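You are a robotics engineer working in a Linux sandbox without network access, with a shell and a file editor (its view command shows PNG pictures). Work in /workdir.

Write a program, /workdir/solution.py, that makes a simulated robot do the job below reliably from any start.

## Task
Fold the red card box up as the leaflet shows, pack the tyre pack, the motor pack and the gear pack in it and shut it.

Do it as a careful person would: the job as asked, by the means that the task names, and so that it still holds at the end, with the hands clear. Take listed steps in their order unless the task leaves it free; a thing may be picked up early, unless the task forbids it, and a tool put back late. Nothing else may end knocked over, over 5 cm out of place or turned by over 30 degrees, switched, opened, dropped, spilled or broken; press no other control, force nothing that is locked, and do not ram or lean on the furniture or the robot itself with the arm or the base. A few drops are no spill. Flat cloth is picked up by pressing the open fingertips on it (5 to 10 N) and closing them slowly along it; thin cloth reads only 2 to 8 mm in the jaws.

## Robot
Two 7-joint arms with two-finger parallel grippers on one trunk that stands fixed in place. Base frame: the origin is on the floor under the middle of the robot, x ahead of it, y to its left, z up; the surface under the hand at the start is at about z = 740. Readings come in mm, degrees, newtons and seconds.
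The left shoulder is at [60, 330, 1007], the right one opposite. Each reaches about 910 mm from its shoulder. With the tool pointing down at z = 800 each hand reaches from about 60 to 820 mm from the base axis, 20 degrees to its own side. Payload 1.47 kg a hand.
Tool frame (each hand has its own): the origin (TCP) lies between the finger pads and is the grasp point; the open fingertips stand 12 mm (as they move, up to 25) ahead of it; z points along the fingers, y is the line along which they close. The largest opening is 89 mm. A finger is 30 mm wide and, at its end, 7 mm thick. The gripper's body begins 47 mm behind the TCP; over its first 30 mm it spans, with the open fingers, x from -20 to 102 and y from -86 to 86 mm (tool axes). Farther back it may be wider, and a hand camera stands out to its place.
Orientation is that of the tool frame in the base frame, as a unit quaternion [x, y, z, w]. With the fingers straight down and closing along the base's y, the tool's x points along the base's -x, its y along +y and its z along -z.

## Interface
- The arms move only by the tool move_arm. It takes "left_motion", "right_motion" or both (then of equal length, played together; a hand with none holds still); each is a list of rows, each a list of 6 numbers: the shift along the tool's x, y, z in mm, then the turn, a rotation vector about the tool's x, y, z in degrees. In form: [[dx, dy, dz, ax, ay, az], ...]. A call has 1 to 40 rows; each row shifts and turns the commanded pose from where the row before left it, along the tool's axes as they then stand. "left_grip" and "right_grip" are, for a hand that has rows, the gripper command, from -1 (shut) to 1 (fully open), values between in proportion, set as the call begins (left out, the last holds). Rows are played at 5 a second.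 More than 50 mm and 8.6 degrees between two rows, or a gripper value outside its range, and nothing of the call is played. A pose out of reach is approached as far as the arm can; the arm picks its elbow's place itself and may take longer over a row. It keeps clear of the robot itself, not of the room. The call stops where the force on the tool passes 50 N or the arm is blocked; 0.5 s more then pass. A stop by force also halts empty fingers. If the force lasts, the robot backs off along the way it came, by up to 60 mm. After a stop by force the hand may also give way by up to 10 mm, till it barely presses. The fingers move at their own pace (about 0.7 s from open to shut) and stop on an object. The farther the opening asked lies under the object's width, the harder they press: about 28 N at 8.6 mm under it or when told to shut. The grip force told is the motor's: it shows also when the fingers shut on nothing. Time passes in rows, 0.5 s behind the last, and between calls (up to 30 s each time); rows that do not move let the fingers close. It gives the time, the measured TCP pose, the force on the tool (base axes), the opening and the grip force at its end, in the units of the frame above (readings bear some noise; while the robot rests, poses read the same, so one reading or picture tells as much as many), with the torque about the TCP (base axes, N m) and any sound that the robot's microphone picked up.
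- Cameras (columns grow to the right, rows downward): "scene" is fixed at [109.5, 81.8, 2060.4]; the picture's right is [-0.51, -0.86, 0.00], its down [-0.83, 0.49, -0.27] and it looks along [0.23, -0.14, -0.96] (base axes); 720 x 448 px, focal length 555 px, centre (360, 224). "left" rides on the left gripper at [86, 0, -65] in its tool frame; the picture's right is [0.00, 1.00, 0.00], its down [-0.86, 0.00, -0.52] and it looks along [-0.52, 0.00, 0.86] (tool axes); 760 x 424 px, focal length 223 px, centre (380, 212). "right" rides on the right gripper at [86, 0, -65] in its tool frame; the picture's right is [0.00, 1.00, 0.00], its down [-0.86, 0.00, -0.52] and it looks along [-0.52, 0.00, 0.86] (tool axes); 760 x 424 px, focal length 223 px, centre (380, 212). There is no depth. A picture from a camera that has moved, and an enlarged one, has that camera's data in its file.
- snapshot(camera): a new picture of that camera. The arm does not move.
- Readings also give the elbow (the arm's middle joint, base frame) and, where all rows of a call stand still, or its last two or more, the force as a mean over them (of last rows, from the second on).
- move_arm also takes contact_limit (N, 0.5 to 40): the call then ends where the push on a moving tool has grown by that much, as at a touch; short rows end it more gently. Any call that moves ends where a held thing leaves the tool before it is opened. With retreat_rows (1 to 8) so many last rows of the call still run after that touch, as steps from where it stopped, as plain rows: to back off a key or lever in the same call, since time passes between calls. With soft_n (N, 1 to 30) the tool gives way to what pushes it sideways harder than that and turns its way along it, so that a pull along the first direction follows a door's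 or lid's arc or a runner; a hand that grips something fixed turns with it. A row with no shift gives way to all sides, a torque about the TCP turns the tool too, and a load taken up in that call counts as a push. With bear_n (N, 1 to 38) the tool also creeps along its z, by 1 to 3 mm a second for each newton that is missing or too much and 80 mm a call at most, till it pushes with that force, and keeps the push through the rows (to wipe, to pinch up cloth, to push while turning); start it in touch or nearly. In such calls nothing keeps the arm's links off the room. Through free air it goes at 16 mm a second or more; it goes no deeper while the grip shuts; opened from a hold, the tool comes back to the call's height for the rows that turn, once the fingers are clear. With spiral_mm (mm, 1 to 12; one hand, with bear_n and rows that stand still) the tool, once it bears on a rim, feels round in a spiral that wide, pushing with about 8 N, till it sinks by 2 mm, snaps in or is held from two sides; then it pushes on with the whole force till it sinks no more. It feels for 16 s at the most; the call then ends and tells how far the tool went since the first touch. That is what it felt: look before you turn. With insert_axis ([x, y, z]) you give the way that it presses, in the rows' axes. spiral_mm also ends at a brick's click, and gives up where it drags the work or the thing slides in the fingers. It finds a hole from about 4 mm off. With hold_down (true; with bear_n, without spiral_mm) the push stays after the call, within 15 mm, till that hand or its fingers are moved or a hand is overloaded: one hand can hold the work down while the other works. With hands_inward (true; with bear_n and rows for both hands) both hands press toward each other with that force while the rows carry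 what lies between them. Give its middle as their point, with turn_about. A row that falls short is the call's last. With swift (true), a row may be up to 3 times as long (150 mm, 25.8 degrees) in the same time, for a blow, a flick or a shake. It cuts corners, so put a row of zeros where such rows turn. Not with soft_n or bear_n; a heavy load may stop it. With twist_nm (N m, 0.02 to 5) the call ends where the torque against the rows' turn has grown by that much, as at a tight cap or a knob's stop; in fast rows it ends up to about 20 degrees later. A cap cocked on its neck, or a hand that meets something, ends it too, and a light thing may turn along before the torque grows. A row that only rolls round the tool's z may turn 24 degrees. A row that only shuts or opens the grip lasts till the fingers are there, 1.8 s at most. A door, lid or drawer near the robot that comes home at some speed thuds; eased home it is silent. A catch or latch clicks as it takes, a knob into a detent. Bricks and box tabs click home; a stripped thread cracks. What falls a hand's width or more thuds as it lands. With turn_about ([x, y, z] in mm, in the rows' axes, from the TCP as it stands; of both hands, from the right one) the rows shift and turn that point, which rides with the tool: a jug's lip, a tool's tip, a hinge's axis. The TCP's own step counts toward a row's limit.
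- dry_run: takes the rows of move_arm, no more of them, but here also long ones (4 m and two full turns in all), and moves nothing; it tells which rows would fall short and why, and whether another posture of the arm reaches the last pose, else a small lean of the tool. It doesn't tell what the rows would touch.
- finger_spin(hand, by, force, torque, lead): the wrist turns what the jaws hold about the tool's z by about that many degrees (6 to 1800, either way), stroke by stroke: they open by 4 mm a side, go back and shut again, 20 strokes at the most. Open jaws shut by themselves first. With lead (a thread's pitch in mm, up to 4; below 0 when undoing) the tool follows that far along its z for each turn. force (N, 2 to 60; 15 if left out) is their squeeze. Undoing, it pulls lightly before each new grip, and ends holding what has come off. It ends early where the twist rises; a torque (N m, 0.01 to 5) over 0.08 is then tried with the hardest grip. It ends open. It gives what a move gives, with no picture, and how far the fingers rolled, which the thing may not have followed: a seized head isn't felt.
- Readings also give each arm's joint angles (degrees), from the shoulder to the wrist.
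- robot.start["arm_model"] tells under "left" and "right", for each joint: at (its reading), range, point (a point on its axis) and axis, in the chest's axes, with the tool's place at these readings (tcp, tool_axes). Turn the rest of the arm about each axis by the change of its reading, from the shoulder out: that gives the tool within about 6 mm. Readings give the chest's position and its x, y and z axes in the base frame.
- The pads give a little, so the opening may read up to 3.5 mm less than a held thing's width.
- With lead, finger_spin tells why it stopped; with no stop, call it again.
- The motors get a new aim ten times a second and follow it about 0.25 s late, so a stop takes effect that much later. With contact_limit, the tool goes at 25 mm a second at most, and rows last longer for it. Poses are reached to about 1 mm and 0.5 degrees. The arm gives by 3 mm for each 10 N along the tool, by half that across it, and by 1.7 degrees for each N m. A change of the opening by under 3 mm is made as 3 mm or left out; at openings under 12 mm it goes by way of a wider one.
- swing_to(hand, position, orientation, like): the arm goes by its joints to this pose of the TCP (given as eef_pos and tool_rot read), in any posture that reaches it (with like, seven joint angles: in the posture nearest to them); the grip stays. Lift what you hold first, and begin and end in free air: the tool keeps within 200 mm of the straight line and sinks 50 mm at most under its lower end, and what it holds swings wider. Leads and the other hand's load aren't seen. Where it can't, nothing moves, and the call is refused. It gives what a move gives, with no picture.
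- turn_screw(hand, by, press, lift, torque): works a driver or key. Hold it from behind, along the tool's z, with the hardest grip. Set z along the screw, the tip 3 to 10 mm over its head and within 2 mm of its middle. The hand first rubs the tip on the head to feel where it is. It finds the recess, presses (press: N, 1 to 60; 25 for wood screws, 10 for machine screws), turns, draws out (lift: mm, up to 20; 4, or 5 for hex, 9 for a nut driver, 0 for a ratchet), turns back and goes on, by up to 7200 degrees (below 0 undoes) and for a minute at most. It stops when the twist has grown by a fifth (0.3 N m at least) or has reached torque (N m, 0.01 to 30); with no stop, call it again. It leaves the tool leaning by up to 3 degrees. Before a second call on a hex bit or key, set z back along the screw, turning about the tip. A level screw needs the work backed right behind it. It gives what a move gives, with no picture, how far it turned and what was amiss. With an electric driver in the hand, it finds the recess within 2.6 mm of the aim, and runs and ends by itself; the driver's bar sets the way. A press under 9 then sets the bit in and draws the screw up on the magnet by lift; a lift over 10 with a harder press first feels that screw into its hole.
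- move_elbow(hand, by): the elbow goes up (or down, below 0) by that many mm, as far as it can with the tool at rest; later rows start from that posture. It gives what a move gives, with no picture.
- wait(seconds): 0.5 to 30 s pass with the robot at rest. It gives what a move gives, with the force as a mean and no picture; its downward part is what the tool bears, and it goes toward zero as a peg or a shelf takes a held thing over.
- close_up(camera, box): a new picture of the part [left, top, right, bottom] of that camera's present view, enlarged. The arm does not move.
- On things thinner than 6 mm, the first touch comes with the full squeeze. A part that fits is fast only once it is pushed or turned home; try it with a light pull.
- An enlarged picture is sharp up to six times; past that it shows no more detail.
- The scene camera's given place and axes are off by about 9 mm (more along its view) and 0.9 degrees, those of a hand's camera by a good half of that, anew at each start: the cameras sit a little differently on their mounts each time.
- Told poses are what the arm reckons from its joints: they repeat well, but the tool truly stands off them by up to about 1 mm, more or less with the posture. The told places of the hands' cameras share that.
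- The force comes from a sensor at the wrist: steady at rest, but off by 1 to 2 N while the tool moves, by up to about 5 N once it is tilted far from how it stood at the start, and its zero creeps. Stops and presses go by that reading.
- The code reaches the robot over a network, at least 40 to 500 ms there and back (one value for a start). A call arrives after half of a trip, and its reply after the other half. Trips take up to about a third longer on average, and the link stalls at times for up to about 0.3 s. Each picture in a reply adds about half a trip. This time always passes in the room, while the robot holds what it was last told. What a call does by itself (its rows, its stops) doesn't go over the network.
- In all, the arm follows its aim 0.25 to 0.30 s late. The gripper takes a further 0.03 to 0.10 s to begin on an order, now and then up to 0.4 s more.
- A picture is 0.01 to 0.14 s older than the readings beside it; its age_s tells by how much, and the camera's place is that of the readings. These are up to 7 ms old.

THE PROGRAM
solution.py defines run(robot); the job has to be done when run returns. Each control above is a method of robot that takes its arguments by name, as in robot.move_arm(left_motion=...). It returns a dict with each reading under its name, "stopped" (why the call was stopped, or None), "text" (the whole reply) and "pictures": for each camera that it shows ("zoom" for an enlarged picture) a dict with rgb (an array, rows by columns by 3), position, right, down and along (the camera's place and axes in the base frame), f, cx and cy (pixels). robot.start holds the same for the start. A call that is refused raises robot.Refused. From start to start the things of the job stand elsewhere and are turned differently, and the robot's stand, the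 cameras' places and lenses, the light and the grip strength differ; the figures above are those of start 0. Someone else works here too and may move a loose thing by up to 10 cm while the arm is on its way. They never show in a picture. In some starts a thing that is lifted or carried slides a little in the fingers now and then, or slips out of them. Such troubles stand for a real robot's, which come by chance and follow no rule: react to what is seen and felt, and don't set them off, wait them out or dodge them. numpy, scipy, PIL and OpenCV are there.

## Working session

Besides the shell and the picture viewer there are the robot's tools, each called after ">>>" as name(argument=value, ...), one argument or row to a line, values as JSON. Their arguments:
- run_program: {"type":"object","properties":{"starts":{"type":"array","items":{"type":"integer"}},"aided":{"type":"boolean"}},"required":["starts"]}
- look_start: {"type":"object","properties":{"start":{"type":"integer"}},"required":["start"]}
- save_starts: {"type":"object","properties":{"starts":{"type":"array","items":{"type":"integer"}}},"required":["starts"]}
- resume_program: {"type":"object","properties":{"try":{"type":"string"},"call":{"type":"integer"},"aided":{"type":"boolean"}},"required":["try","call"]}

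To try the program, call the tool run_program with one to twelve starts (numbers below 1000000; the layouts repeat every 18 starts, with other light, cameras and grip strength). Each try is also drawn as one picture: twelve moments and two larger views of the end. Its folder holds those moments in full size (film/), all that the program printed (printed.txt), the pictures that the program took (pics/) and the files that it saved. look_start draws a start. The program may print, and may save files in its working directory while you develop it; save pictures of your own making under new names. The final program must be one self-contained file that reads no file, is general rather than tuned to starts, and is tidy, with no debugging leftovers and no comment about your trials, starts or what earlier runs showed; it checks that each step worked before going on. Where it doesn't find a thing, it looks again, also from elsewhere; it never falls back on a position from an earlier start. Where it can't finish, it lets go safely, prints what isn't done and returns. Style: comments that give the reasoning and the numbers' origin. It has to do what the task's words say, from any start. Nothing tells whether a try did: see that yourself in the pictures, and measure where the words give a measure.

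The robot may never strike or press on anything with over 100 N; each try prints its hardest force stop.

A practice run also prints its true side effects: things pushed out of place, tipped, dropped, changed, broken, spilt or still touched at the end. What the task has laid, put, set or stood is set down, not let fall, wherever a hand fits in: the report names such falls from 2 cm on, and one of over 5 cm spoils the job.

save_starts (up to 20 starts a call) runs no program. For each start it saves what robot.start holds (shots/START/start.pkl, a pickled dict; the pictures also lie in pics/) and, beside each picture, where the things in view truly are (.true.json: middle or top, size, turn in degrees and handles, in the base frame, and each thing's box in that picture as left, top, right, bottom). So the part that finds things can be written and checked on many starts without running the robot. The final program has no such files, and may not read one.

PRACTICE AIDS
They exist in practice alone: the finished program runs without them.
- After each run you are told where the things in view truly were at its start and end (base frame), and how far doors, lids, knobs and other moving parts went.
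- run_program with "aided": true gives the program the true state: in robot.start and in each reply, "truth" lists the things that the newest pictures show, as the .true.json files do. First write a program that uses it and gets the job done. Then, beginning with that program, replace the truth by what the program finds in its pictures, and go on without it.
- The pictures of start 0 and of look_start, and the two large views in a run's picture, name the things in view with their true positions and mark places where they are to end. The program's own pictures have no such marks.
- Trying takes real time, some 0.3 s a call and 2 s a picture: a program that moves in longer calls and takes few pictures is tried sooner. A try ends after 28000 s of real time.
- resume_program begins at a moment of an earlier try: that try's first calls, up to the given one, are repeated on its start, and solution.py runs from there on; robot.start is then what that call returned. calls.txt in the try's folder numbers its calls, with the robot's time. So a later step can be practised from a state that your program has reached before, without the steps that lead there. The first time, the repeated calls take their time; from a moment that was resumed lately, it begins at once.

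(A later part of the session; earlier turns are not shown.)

View /workdir/pics/a.png

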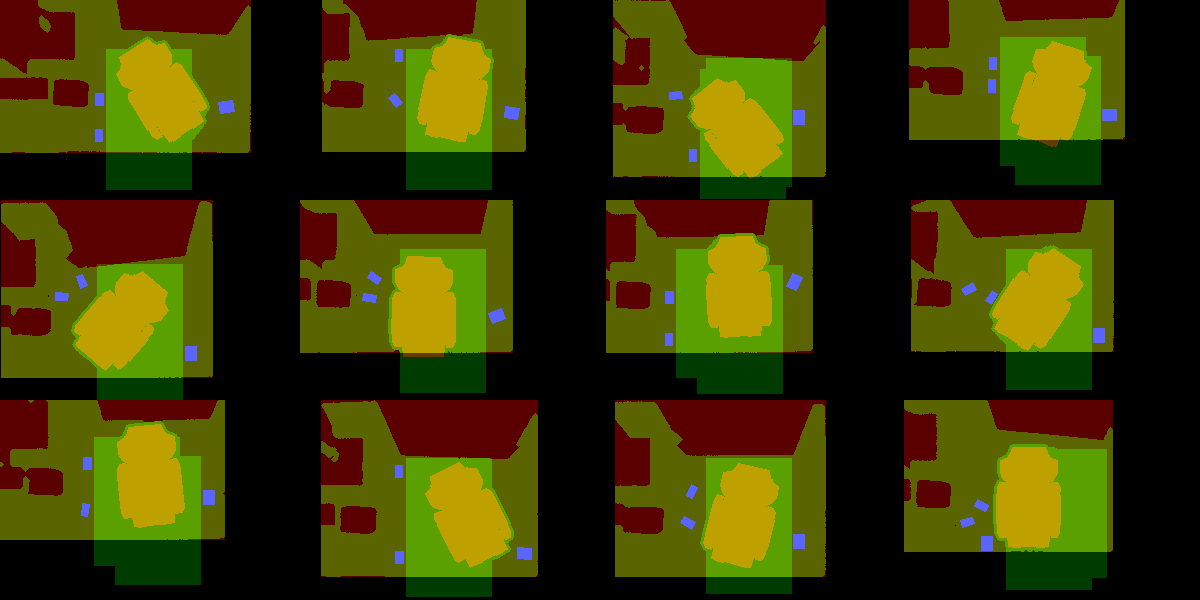

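```bash
cd /workdir && wc -l src/* dev/* mk.sh && cat mk.sh && cat src/a_base.py src/b_model.py
```

```text
   122 src/a_base.py
   105 src/b_model.py
   290 src/b_vision.py
   193 src/c_arms.py
   150 src/d_moves.py
   654 src/e_job.py
     1 dev/am5.py
    64 dev/debug.py
    41 dev/e1.py
    20 dev/e10.py
    17 dev/e2.py
     5 dev/e3.py
    17 dev/e4.py
    15 dev/e5.py
    10 dev/e6.py
    12 dev/e7.py
     3 dev/e8.py
    26 dev/e9.py
    20 dev/kin.py
    95 dev/lib0.py
   131 dev/lib1.py
    11 dev/off.py
    11 dev/s1.py
   201 dev/steps.py
    10 dev/t1.py
    21 dev/t2.py
    12 dev/t3.py
    19 dev/t4.py
    20 dev/t5.py
    12 dev/t6.py
    15 dev/t7.py
     4 mk.sh
  2327 total
#!/bin/bash
# mk.sh [extra dev files]: builds solution.py; with no argument the clean program
cd /workdir; cat src/a_base.py src/b_model.py src/b_vision.py src/c_arms.py src/d_moves.py src/e_job.py > solution.py
for f in "$@"; do cat dev/$f.py >> solution.py; done; python3 -m py_compile solution.py
"""Fold the red card box as its leaflet shows, pack the three packs and shut it.

Units are mm, degrees and newtons. The box frame has its origin on the table under
the middle of the box's floor, x toward its right side and y toward its lid.

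Folded card springs back to about 0.5 of the angle it was bent to, and to 0.6 of it
when it is held there for ten seconds. So each panel is bent well past its place
and held, while the other hand pins the blank to the table. The hand cameras find
the box before every step and check the step afterwards.
"""
from collections import namedtuple
from itertools import product

import cv2
import numpy as np
from numpy.linalg import norm
from scipy.optimize import least_squares
from scipy.spatial.transform import Rotation

TABLE = 740.0    # height of the table top, from the robot's description
OPEN = 88.8      # the jaws' largest opening, as it reads
CLEAR = 190      # TCP height that passes over the half-open lid (140 mm)
SET_TIME = 10    # seconds for which a bent crease is held


class GiveUp(Exception):
    """The job cannot go on; the text says why."""


class Failed(Exception):
    """One try at a step went wrong; the step may be tried again."""


# ------------------------------------------------------------------ geometry

def vec(*values):
    return np.array(values, float)


def sin(angle):
    return np.sin(np.radians(angle))


def cos(angle):
    return np.cos(np.radians(angle))


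def wrap(angle, period=360):
    return (angle + period / 2) % period - period / 2


def heading(angle):
    return vec(cos(angle), sin(angle), 0)


def turn(rotation_vector):
    return cv2.Rodrigues(np.radians(np.asarray(rotation_vector, float)))[0]


def rotation_vector(matrix):
    return Rotation.from_matrix(matrix).as_rotvec(degrees=True)


X, Y, UP = np.eye(3)

# Where a hand's camera points, as a heading in the frame of the side worked on.
OUTWARD, BACK, INWARD, FRONT = 0, 90, 180, 270


def fingertip(gap=0.0, finger=0):
    """A pad's end (finger = +-1), or the point between both, in the tool frame.

    The fingers swing on 55 mm links, so their tips stand from 12 mm (open) to
    25 mm (nearly shut) ahead of the TCP.
    """
    return vec(0, finger * gap / 2, np.sqrt(55 ** 2 - (gap / 2 - 9) ** 2) - 29.8)


class Pose(namedtuple("Pose", "position axes")):
    """A tool pose in the base frame."""

    def moved(self, shift):
        return Pose(self.position + shift, self.axes)

    def drawn_back(self, distance):
        return self.moved(-distance * self.axes[:, 2])


class Frame:
    """Axes on the table. With side = -1 they are mirrored in x, so that one
    description of a move serves the right and the left half of the box."""

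    def __init__(self, x, y, yaw, side=1):
        self.origin = vec(x, y, TABLE)
        self.mirror = vec(1, side, 1)
        self.axes = turn(yaw * UP) * vec(side, 1, 1)

    def point(self, local):
        return self.origin + np.asarray(local, float) @ self.axes.T

    def local(self, point):
        return (point - self.origin) @ self.axes

    def pose(self, point, camera, lean=(0, 0), at=fingertip()):
        """The pose that puts the tool's point `at` on `point`, fingers down, with
        the camera toward a heading and the wrist leaning by (x, y) degrees."""
        upright = np.column_stack([heading(camera), heading(camera - 90), -UP])
        axes = self.axes @ turn((-lean[1], lean[0], 0)) @ upright * self.mirror
        return Pose(self.point(point) - axes @ (at * self.mirror), axes)

    def view(self, eye, camera, slant=0):
        """The pose that puts the hand's camera at `eye`. The fingers hide the
        picture's lower part; a lean of 16 degrees centres the rest on the point
        below the camera, and `slant` turns it from there toward the fingers."""
        lean = (slant - 16) * heading(camera)
        return self.pose(eye, camera, lean, at=vec(86, 0, -65))

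    def touched(self, pose, at):
        """Where the tool's point `at` is in this frame."""
        return self.local(pose.position + pose.axes @ (at * self.mirror))


# ------------------------------------------------------------------- the box

# Measured on pictures of the flat blank; the creases lie in the card's mid-plane.
CARD = 3.0
HALF_X, HALF_Y = 86.5, 61.6      # the floor, to its creases
WALL = 41.2                      # height of the walls
EAR_Y, WING_X = 58.3, 82.3       # creases of the ears and of the lid's wings
LID_Y, FLAP_Y = 102.8, 215.6     # creases of the lid and of its flap
SIDE_NAME = {1: "right", -1: "left"}


class Panel:
    """A piece of the blank: its outline when flat, and the crease that joins it
    to its parent, given as a point on it and the direction away from the parent."""

    def __init__(self, parent, crease, away, outline):
        self.parent, self.crease, self.axis = parent, crease, np.cross(away, UP)
        self.outline = np.array([(x, y, 0) for x, y in outline], float)
        points, tangents = [], []
        for start, end in zip(self.outline, np.roll(self.outline, -1, 0)):
            count = int(norm(end - start) / 4)
            points += [start + (end - start) * (k + 1) / (count + 1) for k in range(count)]
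            tangents += [(end - start) / norm(end - start)] * count
        self.rim, self.tangents = np.array(points), np.array(tangents)
        area = cv2.contourArea(self.outline[:, :2].astype(np.float32), oriented=True)
        self.outward = np.cross(self.tangents, UP) * np.sign(area)


def make_panels():
    def whole(half):
        return half + [(-x, y) for x, y in reversed(half)]

    panels = {
        "floor": Panel(None, HALF_Y * Y, -Y, whole([(HALF_X, -HALF_Y), (HALF_X, HALF_Y)])),
        "front": Panel("floor", -HALF_Y * Y, -Y, whole([(86, -HALF_Y), (88, -68), (88, -102.8)])),
        "top": Panel("front", -102.8 * Y, -Y, whole([(83.5, -102.8), (83.3, -109.2)])),
        "inner": Panel("top", -109.2 * Y, -Y, whole([
            (83.3, -109.2), (80.7, -148.2), (67, -148.2), (65, -151), (31, -151), (29, -148.2)])),
        "back": Panel("floor", HALF_Y * Y, Y, whole([(HALF_X, HALF_Y), (HALF_X, LID_Y)])),
        "lid": Panel("back", LID_Y * Y, Y, whole([(WING_X, LID_Y), (WING_X, FLAP_Y)])),
        "flap": Panel("lid", FLAP_Y * Y, Y, whole([(77, FLAP_Y), (65.5, 248.2)])),
    }
    halves = (
        ("side", "floor", HALF_X * X, X,
         [(HALF_X, -EAR_Y), (127.4, -EAR_Y), (127.4, EAR_Y), (HALF_X, EAR_Y)]),
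        ("front ear", "{} side", -EAR_Y * Y, -Y,
         [(90, -EAR_Y), (90, -111), (115.5, -111), (125.4, -91), (125.4, -EAR_Y)]),
        ("back ear", "{} side", EAR_Y * Y, Y,
         [(90, EAR_Y), (90, 106.4), (115.5, 106.4), (125.4, 86.5), (125.4, EAR_Y)]),
        ("wing", "lid", WING_X * X, X,
         [(WING_X, 108.5), (88, 110.5), (93.5, 114), (100.3, 120.5), (107.5, 131.3), (114.8, 146),
          (114.8, 196), (WING_X, 209)]),
    )
    for (side, word), (name, parent, crease, away, outline) in product(SIDE_NAME.items(), halves):
        mirror = vec(side, 1, 1)
        panels[f"{word} {name}"] = Panel(parent.format(word), crease * mirror, away * mirror,
                                         [(side * x, y) for x, y in outline])
    return panels


PANELS = make_panels()


class Box(dict):
    """The box's state: "x", "y", "yaw" and each panel's fold angle. The angle of
    "floor" is its tilt about the back crease; the back wall's counts from the table."""

    def __missing__(self, name):
        return 0.0

    def changed(self, changes):
        return Box({**self, **changes})

    def frame(self, side=1):
        return Frame(self["x"], self["y"], self["yaw"], side)

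    def placements(self):
        """For each panel, the rotation and shift from the flat blank to the base frame."""
        frame = self.frame()
        placed = {None: (frame.axes, frame.origin + CARD / 2 * UP)}
        for name, panel in PANELS.items():
            rotation, shift = placed[None if name == "back" else panel.parent]
            folded = rotation @ turn(panel.axis * self[name])
            placed[name] = folded, shift + (rotation - folded) @ panel.crease
        del placed[None]
        return placed

    def outside(self, name, x, y):
        """The box-frame point on a panel's outer face that is at (x, y) when flat."""
        rotation, shift = self.placements()[name]
        return self.frame().local(rotation @ vec(x, y, -CARD / 2) + shift)

    def middle(self):
        """The middle of the flat blank, on the table."""
        return self.frame().point((0, 48, 0))

    def faces(self, eye):
        """Like placements, for the side of the card that is turned toward the eye."""
        faces = {}
        for name, (rotation, shift) in self.placements().items():
            normal = rotation[:, 2]
            faces[name] = rotation, shift + normal * np.sign(normal @ (eye - shift)) * CARD / 2
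        return faces
```

```bash
cd /workdir && cat src/b_vision.py
```

```text
# -------------------------------------------------------------------- vision

def sample(image, pixels):
    """The image's values at pixel positions (any shape, by 2); 0 outside it."""
    pixels = np.clip(pixels, -1e4, 1e4).astype(np.float32)
    values = cv2.remap(image, pixels.reshape(len(pixels), -1, 2), None, cv2.INTER_LINEAR)
    return values.reshape(pixels.shape[:-1] + image.shape[2:])


def fill(shape, polygons):
    mask = np.zeros(shape, np.uint8)
    for polygon in polygons:
        cv2.fillPoly(mask, [np.round(np.clip(polygon, -4e3, 4e3) * 8).astype(np.int32)], 1, shift=3)
    return mask


class Camera:
    """What is learnt about a hand's camera during the survey."""

    def __init__(self):
        self.error = np.zeros(6)        # shift and turn from its told place and axes
        self.table_hue = np.zeros(2)    # log(R / G) and log(B / G) of the bare table


class View:
    """A picture from a hand's camera."""

    def __init__(self, picture, camera):
        self.camera = camera
        axes = np.column_stack([picture[key] for key in ("right", "down", "along")])
        self.told = Pose(np.array(picture["position"], float), axes)
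        self.focal, self.centre = picture["f"], vec(picture["cx"], picture["cy"]) - 0.5
        self.rgb = cv2.GaussianBlur(np.asarray(picture["rgb"], np.float32), (0, 0), 0.7)
        red, green, blue = cv2.split(self.rgb)
        self.shape = red.shape
        self.redness = red - green
        # (R - G) / (R + G) is near 0.5 on the card, also in shade, and under 0.2 on wood.
        self.card = (self.redness > 0.26 * (red + green) + 6).astype(np.float32)
        # The black fingers tell nothing of what lies behind them.
        self.dark = ((self.rgb.max(2) < 70) & (self.card == 0)).astype(np.float32)
        self.vote = 2 * self.card - 1 + self.dark
        self.hue = np.log(np.dstack([red + 4, blue + 4]) / (green + 4)[..., None])

    @property
    def eye(self):
        return self.told.position + self.told.axes @ self.camera.error[:3]

    def project(self, points):
        local = (points - self.eye) @ (self.told.axes @ turn(self.camera.error[3:]))
        return self.centre + self.focal * local[..., :2] / np.maximum(local[..., 2:], 1)

    def on_table(self, pixel, height):
        """The point at this height over the table that a pixel shows."""
        axes = self.told.axes @ turn(self.camera.error[3:])
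        ray = axes @ np.r_[(pixel - self.centre) / self.focal, 1]
        return self.eye + ray * (TABLE + height - self.eye[2]) / min(ray[2], -1e-3)

    def tints(self):
        """How much redder and how much bluer than the table each pixel is."""
        return cv2.split((self.hue - self.camera.table_hue).astype(np.float32))

    def silhouette(self, box):
        return fill(self.shape, [self.project(PANELS[name].outline @ rotation.T + shift)
                                 for name, (rotation, shift) in box.faces(self.eye).items()])

    def rim(self, box, part="rim"):
        """Pixels of points all round the panels; one mm along or out of the rim if asked."""
        return self.project(np.vstack([
            (PANELS[name].rim + (0 if part == "rim" else getattr(PANELS[name], part)))
            @ rotation.T + shift for name, (rotation, shift) in box.faces(self.eye).items()]))

    def match(self, box, reach):
        """Pair the rim's points on the box's silhouette with the nearest edge of red
        within `reach` pixels. Returns their indices, their normals, the edges' pixels,
        and how many such points lay in plain view."""
        pixels = self.rim(box)
        along = self.rim(box, "tangents") - pixels
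        normals = along[:, ::-1] * (1, -1) / (norm(along, axis=1)[:, None] + 1e-9)
        normals *= np.sign(np.sum(normals * (self.rim(box, "outward") - pixels), 1))[:, None]
        covered = cv2.morphologyEx(self.silhouette(box), cv2.MORPH_CLOSE, np.ones((5, 5)))
        free = (1 - covered) * (1 - self.dark)
        beyond = pixels[:, None] + normals[:, None] * vec(3, 5)[:, None]
        index = np.flatnonzero(sample(free, beyond).min(1) > 0.6)
        if not len(index):
            return index, normals[index], pixels[index], 0
        steps = np.arange(-reach - 3, reach + 3.1, 0.5)
        rays = pixels[index, None] + normals[index, None] * steps[:, None]
        redness, card, dark = (sample(image, rays) for image in (self.redness, self.card, self.dark))
        # An edge has red 3 pixels before it, and neither red nor a finger 3 pixels after.
        drop = (redness[:, 4:-8] - redness[:, 8:-4]) * (card[:, :-12] > 0.5)
        drop *= card[:, 12:] + dark[:, 12:] < 0.5
        best = np.argmax(drop / (1 + (steps[6:-6] / reach) ** 2), axis=1)
        rows = np.arange(len(index))
        found = drop[rows, best] > 12
        # Its exact place is the centre of the fall in redness.
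        around = best[:, None] + np.arange(1, 12)
        fall = np.maximum(-np.diff(redness[rows[:, None], around], axis=1), 0) ** 2 + 1e-9
        offset = np.sum(fall * (steps[around[:, :-1]] + 0.25), 1) / fall.sum(1)
        edges = pixels[index] + normals[index] * offset[:, None]
        return index[found], normals[index[found]], edges[found], len(index)


PLACE = {"x": 10, "y": 10, "yaw": 5}


def fit_box(views, box, free, cameras=(), reaches=(10, 6, 4, 3)):
    """Adjust the box's free values, {name: how far off it may be}, and any cameras'
    errors, till its silhouette lies on the edges of red. Returns the box and the
    share of its visible outline that fits within 1.5 pixels."""
    names = list(free)
    prior = np.r_[[box[name] for name in names], np.zeros(6 * len(cameras))]
    spread = np.r_[list(free.values()), [5, 5, 5, 0.5, 0.5, 0.5] * len(cameras)]
    values = np.concatenate([prior[:len(names)]] + [camera.error for camera in cameras])

    def apply(values):
        for camera, error in zip(cameras, values[len(names):].reshape(-1, 6)):
            camera.error = error
        return box.changed(dict(zip(names, values)))

    def misfit(values):
        trial = apply(values)
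        return np.concatenate([np.sum((view.rim(trial)[index] - edges) * normals, 1)
                               for view, (index, normals, edges, _) in zip(views, matches)])

    for reach in reaches:
        matches = [view.match(apply(values), reach) for view in views]
        residual = misfit(values)
        slopes = np.column_stack([(misfit(values + 0.05 * unit) - residual) / 0.05
                                  for unit in np.eye(len(values))])
        step = np.zeros(len(values))
        for scale in np.linspace(reach, reach / 5, 6):    # ever less weight on outliers
            weighted = slopes.T / (1 + ((residual + slopes @ step) / scale) ** 2)
            step = np.linalg.solve(weighted @ slopes + np.diag(spread ** -2.0),
                                   (prior - values) / spread ** 2 - weighted @ residual)
        values = values + step
    fitting = np.sum(np.abs(misfit(values)) < 1.5)
    return apply(values), fitting / max(40, sum(match[3] for match in matches))


# The table as a grid of cells, wide enough for all that the arms can reach.
CELL = 4.0
GRID = np.stack(np.meshgrid(np.arange(100, 900, CELL), np.arange(-600, 600, CELL), TABLE,
                            indexing="ij"), -1)[:, :, 0]


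def cells(points):
    """(column, row) in the grid."""
    return ((points - GRID[0, 0]) / CELL)[..., 1::-1]


def search_box(views, box, yaws):
    """The place and turn at which the box's silhouette covers the most red and the
    least else, seen on the table's plane."""
    votes = sum(sample(view.vote, view.project(GRID + CARD * UP)) for view in views)
    votes = np.pad(votes / len(views), 70)
    eye, best = np.mean([view.eye for view in views], 0), (-np.inf, box)
    for yaw in yaws:
        trial, shadows = box.changed({"yaw": yaw}), []
        for name, (rotation, shift) in trial.placements().items():
            rays = PANELS[name].outline @ rotation.T + shift - eye
            shadow = eye + rays * (TABLE + CARD - eye[2]) / rays[:, 2:]
            shadows.append(cells(shadow) - cells(trial.frame().origin) + 70)
        scores = cv2.matchTemplate(votes, fill((141, 141), shadows).astype(np.float32), cv2.TM_CCORR)
        if scores.max() > best[0]:
            x, y, _ = GRID[np.unravel_index(scores.argmax(), scores.shape)]
            best = scores.max(), trial.changed({"x": x, "y": y})
    return best[1]


def search_angle(views, box, name, angles):
    """The box with that panel at the angle whose silhouette covers the most red."""
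    return max((box.changed({name: angle}) for angle in angles),
               key=lambda trial: sum(np.sum(view.vote * view.silhouette(trial)) for view in views))


def grown(mask, distance):
    """A mask of cells, widened by a distance."""
    return cv2.distanceTransform((mask == 0).astype(np.uint8), cv2.DIST_L2, 5) * CELL <= distance


def area(frame, left, right, near, far):
    """The cells of a rectangle in a frame."""
    corners = [(left, near, 0), (right, near, 0), (right, far, 0), (left, far, 0)]
    return fill(GRID.shape[:2], [cells(frame.point(corners))]) > 0


def footprint(box):
    """The cells under the box."""
    return fill(GRID.shape[:2], [cells(PANELS[name].outline @ rotation.T + shift)
                                 for name, (rotation, shift) in box.placements().items()]) > 0


def map_table(views, box):
    """(top, bare): the cells of the table's top, and those of them that some view
    shows empty or that lie under the blank."""
    blank = grown(footprint(box), 8)
    ring = grown(blank, 25) & ~blank
    for camera in {view.camera for view in views}:
        hues = np.vstack([sample(view.hue, view.project(GRID[ring]))
                          for view in views if view.camera is camera])
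        camera.table_hue = np.median(hues[hues.any(1)], 0)
    seen = agreed = 0
    for view in views:
        # The floor is redder by 0.12 or more, the leaflets are bluer by 0.15.
        redder, bluer = (cv2.blur(tint, (5, 5)) for tint in view.tints())
        same = (abs(redder) < 0.045) & (abs(bluer) < 0.07)
        pixels = view.project(GRID)
        clear = sample(1 - view.dark, pixels) > 0.99
        seen, agreed = seen + clear, agreed + clear * sample(same.astype(np.float32), pixels)
    bare = grown(~grown(agreed <= 0.4 * seen, 8), 8)
    # Patches of the wall have the table's hue too, so each straight edge of the
    # table is put where most rows of cells end.
    x, y = GRID[..., 0], GRID[..., 1]
    known = bare | blank
    rows, columns = known.sum(1) > 50, known.sum(0) > 50
    top = x >= np.median(np.where(known, x, np.inf).min(0)[columns])
    top &= y >= np.median(np.where(known, y, np.inf).min(1)[rows])
    top &= y <= np.median(np.where(known, y, -np.inf).max(1)[rows])
    return top, top & (bare | grown(blank, 6))


# The packs in the order of the task, with their measured sizes.
PACK_SIZES = {"tyre": (56, 44, 22), "motor": (50, 30, 24), "gear": (48, 28, 20)}


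class Pack(namedtuple("Pack", "name x y yaw size")):
    """A pack on the table; the yaw is that of its length."""

    def frame(self):
        return Frame(self.x, self.y, self.yaw)

    def footprint(self, margin=0):
        length, width = vec(*self.size[:2]) / 2 + margin
        return area(self.frame(), -length, length, -width, width)

    def corners(self):
        return self.frame().point(np.array(list(product((-.5, .5), (-.5, .5), (0, 1)))) * self.size)


def pack_colour(view, name):
    """The pixels of a pack's colour. Gloss pales it, so the limits lie near the
    table's hue; they keep out the wooden floor, the card and the black fingers."""
    redder, bluer = view.tints()
    if name == "tyre":
        return bluer < -0.15 - 2 * np.maximum(redder, 0)
    if name == "motor":
        return (redder < -0.09) & (bluer < 0.03 - redder)
    return (bluer > 0.3) & (redder < -0.08) & (view.rgb[..., 2] > 45)


def pack_blobs(view, name):
    """Convex outlines of all patches of the pack's colour, with their white labels."""
    redder, bluer = view.tints()
    colour = pack_colour(view, name)
    white = (bluer > 0.08) & (redder < 0.1) & (view.rgb.max(2) > 55)
    joined = cv2.morphologyEx((colour | white).astype(np.uint8), cv2.MORPH_OPEN, np.ones((3, 3)))
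    joined = cv2.morphologyEx(joined, cv2.MORPH_CLOSE, np.ones((5, 5))) & (view.card == 0)
    count, labels, stats, _ = cv2.connectedComponentsWithStats(joined)
    coloured = np.bincount(labels[colour], minlength=count)
    for label in np.flatnonzero(coloured > 15 + 0.06 * stats[:, 4]):
        left, top, width, height, _ = stats[label]
        if min(left, top) > 0 and left + width < view.shape[1] and top + height < view.shape[0]:
            yield cv2.convexHull(cv2.findNonZero((labels == label).astype(np.uint8)))[:, 0]


def see_packs(view, name):
    """[(misfit in mm, pack)] for each patch whose outline is that of this pack."""
    size = PACK_SIZES[name]
    directions = np.array([heading(angle)[:2] for angle in range(0, 360, 15)]).T
    found = []
    for hull in pack_blobs(view, name):
        middle = view.on_table(hull.mean(0), size[2] / 2)
        scale = (middle - view.eye) @ view.told.axes[:, 2] / view.focal    # mm per pixel
        extent = (hull @ directions).max(0)

        def misfit(values):
            outline = view.project(Pack(name, *values[:3], size).corners())
            # The fourth value lets blur widen the patch, by about a pixel.
            return np.r_[(outline @ directions).max(0) + values[3] - extent, values[3]] * scale

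        guesses = [np.r_[middle[:2], yaw, 0] for yaw in range(0, 180, 15)]
        guesses.sort(key=lambda guess: np.abs(misfit(guess)).mean())
        if np.abs(misfit(guesses[0])).mean() < 9:
            fit = min((least_squares(misfit, guess, loss="soft_l1", max_nfev=15)
                       for guess in guesses[:3]), key=lambda result: result.cost)
            if np.abs(fit.fun).mean() < 1.6 and abs(fit.fun[-1]) < 4:
                found.append((np.abs(fit.fun).mean(), Pack(name, *fit.x[:3], size)))
    return found
```

```bash
cd /workdir && cat src/c_arms.py src/d_moves.py
```

```text
# ---------------------------------------------------------------------- arms

class Chain:
    """An arm's kinematics, to choose postures well inside the joints' ranges."""

    def __init__(self, start, hand):
        model = start["arm_model"][hand]
        chest, origin = np.array(start["chest axes"]).T, np.array(start["chest position"])
        self.zero, self.limits = np.array(model["at"]), np.array(model["range"])
        self.points = np.array(model["point"]) @ chest.T + origin
        self.axes = np.array(model["axis"]) @ chest.T
        self.axes /= norm(self.axes, axis=1)[:, None]
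        self.tool = Pose(chest @ model["tcp"] + origin, chest @ np.array(model["tool_axes"]).T)

    def forward(self, joints):
        """The tool's pose, and each joint's point and axis."""
        rotation, shift, points, axes = np.eye(3), np.zeros(3), [], []
        for point, axis, angle in zip(self.points, self.axes, joints - self.zero):
            points.append(rotation @ point + shift)
            axes.append(rotation @ axis)
            rotation = rotation @ turn(axis * angle)
            shift = points[-1] - rotation @ point
        tool = Pose(rotation @ self.tool.position + shift, rotation @ self.tool.axes)
        return tool, np.array(points), np.array(axes)

    def solve(self, pose, swivel):
        """Joint angles for a pose with the third joint fixed, or None."""
        joints, free = vec(35, 25, swivel, 110, 0, 50, 0), [0, 1, 3, 4, 5, 6]
        for _ in range(60):
            tool, points, axes = self.forward(joints)
            twist = np.radians(rotation_vector(pose.axes @ tool.axes.T))
            error = np.r_[pose.position - tool.position, 200 * twist]
            if norm(error) < 0.1:
                return wrap(joints)
            jacobian = np.c_[np.cross(axes, tool.position - points), 200 * axes].T[:, free]
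            step = np.linalg.solve(jacobian.T @ jacobian + 25 * np.eye(6), jacobian.T @ error)
            step = np.degrees(step)
            joints[free] += step * min(1, 15 / np.abs(step[:5]).max())
        return None

    def posture(self, pose):
        """(margin, joints): the posture with the most room to any joint's limit.
        Room beyond 25 degrees is not worth turning the elbow out for."""
        best = (-np.inf, None)
        for swivel in (0, 20, -20, 40, -40):
            joints = self.solve(pose, swivel)
            if joints is not None:
                room = np.minimum(joints - self.limits[:, 0], self.limits[:, 1] - joints).min()
                margin = min(room, 25) - 0.05 * abs(swivel)
                if margin > best[0]:
                    best = (margin, joints)
                if room > 23:
                    break
        return best


class Arm:
    """One arm, moved to absolute poses. `aim` follows the pose last commanded,
    from which the tool stands off under load."""

    STIFF_ALONG, STIFF_ACROSS = 6.5, 1.45    # N/mm, measured at the fingertips

    def __init__(self, robot, hand):
        self.robot, self.hand = robot, hand
        self.side = 1 if hand == "right" else -1
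        self.chain = Chain(robot.start, hand)
        self.camera = Camera()
        self.read(robot.start)
        self.aim = self.pose
        self.unloaded = None    # the pose of first touch, while the hand presses

    def read(self, reply):
        self.reply = reply
        axes = Rotation.from_quat(reply[self.hand + "_tool_rot"]).as_matrix()
        self.pose = Pose(vec(*reply[self.hand + "_eef_pos"]), axes)
        self.force = vec(*reply[self.hand + "_ft_force"])
        self.gap = reply[self.hand + "_finger_gap"]
        self.joints = vec(*reply[self.hand + "_joint angles"])

    def snapshot(self):
        return View(self.robot.snapshot(camera=self.hand)["pictures"][self.hand], self.camera)

    def margin(self, *poses):
        return min(self.chain.posture(pose)[0] for pose in poses)

    def swing(self, pose):
        """Go through free air by the joints, into a posture with room to work."""
        joints = self.chain.posture(pose)[1]
        if joints is None:
            raise Failed(f"the {self.hand} hand cannot reach its place")
        try:
            self.read(self.robot.swing_to(
                hand=self.hand, position=pose.position.tolist(), like=joints.tolist(),
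                orientation=Rotation.from_matrix(pose.axes).as_quat().tolist()))
        except self.robot.Refused as refusal:
            raise Failed(f"the {self.hand} arm cannot swing there: {refusal}")
        self.aim = pose
        if self.reply["stopped"] or norm(self.pose.position - pose.position) > 5:
            self.aim = self.pose
            raise Failed(f"the {self.hand} arm was stopped on its way")

    def play(self, poses, gap=None, **options):
        """One call of move_arm through the poses; returns why it stopped, if so."""
        rows = []
        for pose in poses:
            shift = (pose.position - self.aim.position) @ self.aim.axes
            rows.append(np.r_[shift, rotation_vector(self.aim.axes.T @ pose.axes)].tolist())
            self.aim = pose
        options[self.hand + "_motion"] = rows
        if gap is not None:
            options[self.hand + "_grip"] = float(np.clip(2 * gap / OPEN - 1, -1, 1))
        self.read(self.robot.move_arm(**options))
        if self.reply["stopped"]:
            self.aim = self.pose
        return self.reply["stopped"]

    def split(self, way, step, angle):
        """Poses along straight lines, at most `step` mm and `angle` degrees apart."""
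        poses, last = [], self.aim
        for goal in [way] if isinstance(way, Pose) else way:
            shift, twist = goal.position - last.position, rotation_vector(last.axes.T @ goal.axes)
            count = int(max(norm(shift) / step, norm(twist) / angle) + 0.999) or 1
            poses += [Pose(last.position + shift * part, last.axes @ turn(twist * part))
                      for part in np.arange(1, count + 1) / count]
            last = goal
        return poses

    def move(self, way, gap=None, step=40, angle=8.3, still=1):
        """Go to a pose or through several; `still` rows at the end let the arm and
        the fingers settle, and make the force reading a mean."""
        poses = self.split(way, step, angle)
        poses += poses[-1:] * still
        while poses:
            batch, poses = poses[:40], poses[40:]
            stopped = self.play(batch, gap)
            if stopped and "left the tool" in stopped:
                # Card that springs out from between the pads ends the call: go on.
                nearest = np.argmin([norm(p.position - self.aim.position) for p in batch])
                poses = self.split(batch[min(nearest + 1, len(batch) - 1):], step, angle) + poses
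            elif stopped:
                raise Failed(f"the {self.hand} hand was stopped: {stopped}")
        if norm(self.pose.position - self.aim.position) > 30:    # more than 45 N would bend it
            self.aim = self.pose
            raise Failed(f"the {self.hand} hand fell short of its aim")

    def grip(self, gap):
        self.move(self.aim, gap=gap, still=3)

    def wait(self, seconds):
        self.read(self.robot.wait(seconds=seconds))

    def touch(self, depth, force=2):
        """Sink by up to `depth` till the tool meets something; tells whether it did."""
        poses = self.split(self.aim.moved(-depth * UP), 2, 8)
        return bool(self.play(poses, contact_limit=force))

    def give(self, force):
        """How far the tool stands off its aim under a force."""
        along = self.aim.axes[:, 2] * (self.aim.axes[:, 2] @ force)
        return along / self.STIFF_ALONG + (force - along) / self.STIFF_ACROSS

    def press(self, force, depth):
        """Touch what lies below and keep pushing straight down on it. The arm gives
        unevenly, so the aim is corrected till no sideways force would drag the box."""
        zero = self.force
        if not self.touch(depth):
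            raise Failed(f"the {self.hand} hand found nothing to press on")
        self.unloaded = self.aim
        for _ in range(4):
            missing = force * UP - (self.force - zero)
            if norm(missing) < 2.5:
                break
            self.move(self.aim.moved(-self.give(missing)), step=4, still=2)

    def rise(self, height):
        """Take off any push, then go straight up till the TCP is at this height."""
        start = self.unloaded or self.aim
        self.unloaded = None
        if start.position[2] < TABLE + height:
            self.move([start, start.moved((TABLE + height - start.position[2]) * UP)])

    def hover(self, pose):
        """Come to stand over a pose, above all that is on the table."""
        self.rise(CLEAR)
        self.swing(pose.moved(max(0, TABLE + CLEAR - pose.position[2]) * UP))

    def rest(self):
        """Wait at the arm's own side, out of the other hand's way and view."""
        pose = Frame(340, 0, -90, self.side).pose((380, 0, 260), INWARD)
        if norm(self.aim.position - pose.position) > 20:
            self.hover(pose)


# ------------------------------------------------- the hands' moves on the card

class Edge:
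    """A flat panel as the hand that folds it meets it: a point on its crease, the
    heading from there to its free edge, and the distance to that edge."""

    GAP = 34    # with a lean of 10 degrees the idle finger is 6 mm up, clear of the card

    def __init__(self, frame, crease, away, length, camera):
        self.frame, self.crease, self.away = frame, vec(*crease, 0), heading(away)
        self.length, self.camera = length, camera
        outer = np.sign(heading(camera - 90) @ self.away)
        self.pad = fingertip(self.GAP, outer)
        self.nail = fingertip() - 5 * outer * Y    # the shut tips' side toward the crease

    def pose(self, out, up, lean=10, at=None):
        point = self.crease + out * self.away + up * UP
        return self.frame.pose(point, self.camera, lean * self.away, self.pad if at is None else at)

    def start(self):
        return self.pose(self.length + 6, 6)

    def place(self, arm):
        """How far out from the crease and how high the working pad is."""
        point = self.frame.touched(arm.pose, self.pad) - self.crease
        return point @ self.away, point[2]


def lift_edge(arm, edge):
    """Stand a flat panel up. No finger fits under it, so the outer finger's rubber
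    pad is pushed against its cut edge and carries it round by friction."""
    length, away = edge.length, edge.frame.axes @ edge.away
    arm.move(edge.start(), gap=edge.GAP)
    zero = arm.force
    if not arm.touch(12):
        raise Failed("no table was felt beside the panel")
    level = edge.place(arm)[1] - 0.5
    for push in (11, 13, 15):    # the crease's moment needs about 5 N at a friction of 0.6
        out, up = length - push / 1.6, level - 0.7
        arm.move(edge.pose(length + 6, level), step=5)
        for _ in range(4):
            arm.move(edge.pose(out, up), step=5, still=2)
            force = arm.force - zero
            if force @ away > push - 1:
                break
            out -= min(6, (push - force @ away) / arm.STIFF_ACROSS)
            up += np.clip((force[2] - 2.5) / 5, -1, 0.5)    # keep the tip down on the table
        radius = edge.place(arm)[0]
        arm.move([edge.pose(radius * cos(a) + (out - radius) * min(1, (75 - a) / 35),
                            up + 0.97 * radius * sin(a)) for a in range(7, 57, 7)]
                 + [edge.pose(0, 0.72 * length), edge.pose(-0.2 * length, 0.7 * length)], step=8)
        lifted = (arm.force - zero) @ away > 1.5    # the raised panel pushes back
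        arm.move([edge.pose(0, 0.75 * length), edge.pose(length / 2, length + 12),
                  edge.pose(length + 27, length + 12)], step=12, still=0)
        if lifted:
            return
        arm.move(edge.start(), step=20)
    raise Failed("the panel's edge slid off the pad")


def overbend(arm, edge, angle, lean):
    """Push a half-raised panel over to an angle with the shut tips, and hold it."""
    def behind(a, radius):
        return edge.pose(radius * cos(a) + CARD / 2 * sin(a),
                         CARD / 2 + radius * sin(a) - CARD / 2 * cos(a), lean, edge.nail)

    length = edge.length
    arm.move(edge.pose(length + 27, length + 12), gap=0, still=2)
    arm.move([behind(30, length + 9), behind(50, length)]
             + [behind(a, length - 7) for a in (*range(60, angle - 9, 10), angle - 5, angle)], step=10)
    arm.wait(SET_TIME)
    arm.move([behind(a, length - 5) for a in range(angle - 20, 69, -20)]
             + [edge.pose(30, 90, lean, edge.nail)], still=0)


def ear_grip(frame, end, side_angle, angle):
    """The pose that holds the front (end = -1) or back ear at a fold angle, 33 mm
    from its crease and 24 mm up."""
    slant = 90 - side_angle
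    point = turn((0, slant, 0)) @ vec(-33 * sin(angle), end * (EAR_Y + 33 * cos(angle)), 24)
    camera = FRONT - angle if end < 0 else BACK + angle
    return frame.pose(point + (HALF_X, 0, CARD / 2), camera, (slant, 0))


def pinch_card(arm, pose, gap):
    """Come down over a single thickness of card and shut the jaws on it."""
    arm.move(pose.drawn_back(45), gap=gap, still=2)
    if arm.play(arm.split(pose, 5, 8), contact_limit=6):
        raise Failed("a finger came down on the card's edge")
    arm.grip(0)
    if not 1.5 < arm.gap < 5:
        raise Failed(f"the jaws read {arm.gap} mm where the card should be")


def let_go_card(arm):
    arm.grip(25)
    arm.move(arm.aim.drawn_back(60), still=0)


def wall_grip(box, side, lean, camera=FRONT, lift=0):
    """The pose that holds a side wall by its middle. The box may be tipped onto its
    back crease ("floor" above 0) or its front crease, and the hand tips with it."""
    tilt, slant = box["floor"], 90 - box[SIDE_NAME[side] + " side"]
    pivot = vec(0, np.sign(tilt) * HALF_Y, CARD / 2)
    point = vec(HALF_X + 17 * sin(slant), 8, CARD / 2 + 17)
    point = pivot + turn((-tilt, 0, 0)) @ (point - pivot) + lift * UP
    return box.frame(side).pose(point, camera, (0, lean + tilt))


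def front_pose(frame, y, z, gap, finger, lean):
    """A pad (-1 the front one, 1 the rear one) at (y, z) on the box's middle line."""
    return frame.pose((0, y, z), INWARD, (0, -lean), fingertip(gap, finger))


def raise_front(arm, frame):
    """Slide the front finger under the slightly raised front panels and stand them up."""
    def under(a):
        return front_pose(frame, -HALF_Y - 72 * cos(a) - 2 * sin(a),
                          CARD / 2 + 72 * sin(a) - 2 * cos(a), 70, -1, 35)

    arm.move([front_pose(frame, y, z, 70, -1, 35) for y, z in ((-165, 90), (-160, 6), (-136, 6))],
             gap=70, still=0)
    arm.move([under(a) for a in range(10, 96, 5)], step=10)
    arm.wait(SET_TIME)
    arm.move([under(a) for a in range(80, 39, -10)] + [front_pose(frame, -150, 60, 70, -1, 35)],
             step=20, still=0)


def roll_front(arm, frame):
    """Roll the inner wall over the ears and press its tabs into the floor's slots.

    The rear fingertip pushes the panels over and down while the front finger comes
    to lie against the outer wall. The jaws then close by steps as the hand rights
    itself, which folds the inner wall flat against the ears.
    """
    arm.move([front_pose(frame, y, z, 46, 1, 47) for y, z in ((-150, 75), (-135, 55))], gap=46)
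    arm.move([front_pose(frame, y, z, 46, 1, 47) for y, z in
              ((-110, 62), (-90, 70), (-68, 73), (-52, 70), (-40, 62), (-32, 49))], step=6)
    for gap, lean, y, z in ((41, 40, -62, 15), (35, 33, -62, 15), (29, 27, -62, 15),
                            (23, 20, -62, 15), (27, 14, -63, 10), (27, 0, -63, 5)):
        arm.move(front_pose(frame, y, z, gap, -1, lean), gap=gap, step=6, angle=3, still=2)
    arm.move(front_pose(frame, -63, 5, 9, -1, 0), gap=0, step=6, still=3)
    for lean in (5, 10, 0, -5, 5, 10, 0):    # rocking brings the tabs over their slots
        arm.move(front_pose(frame, -63, 5, 9, -1, lean), angle=3, still=2)
        if "click" in str(arm.reply.get("heard")):
            break
    arm.move(front_pose(frame, -63, 5, 9, -1, 0), angle=3)
    arm.grip(40)
```

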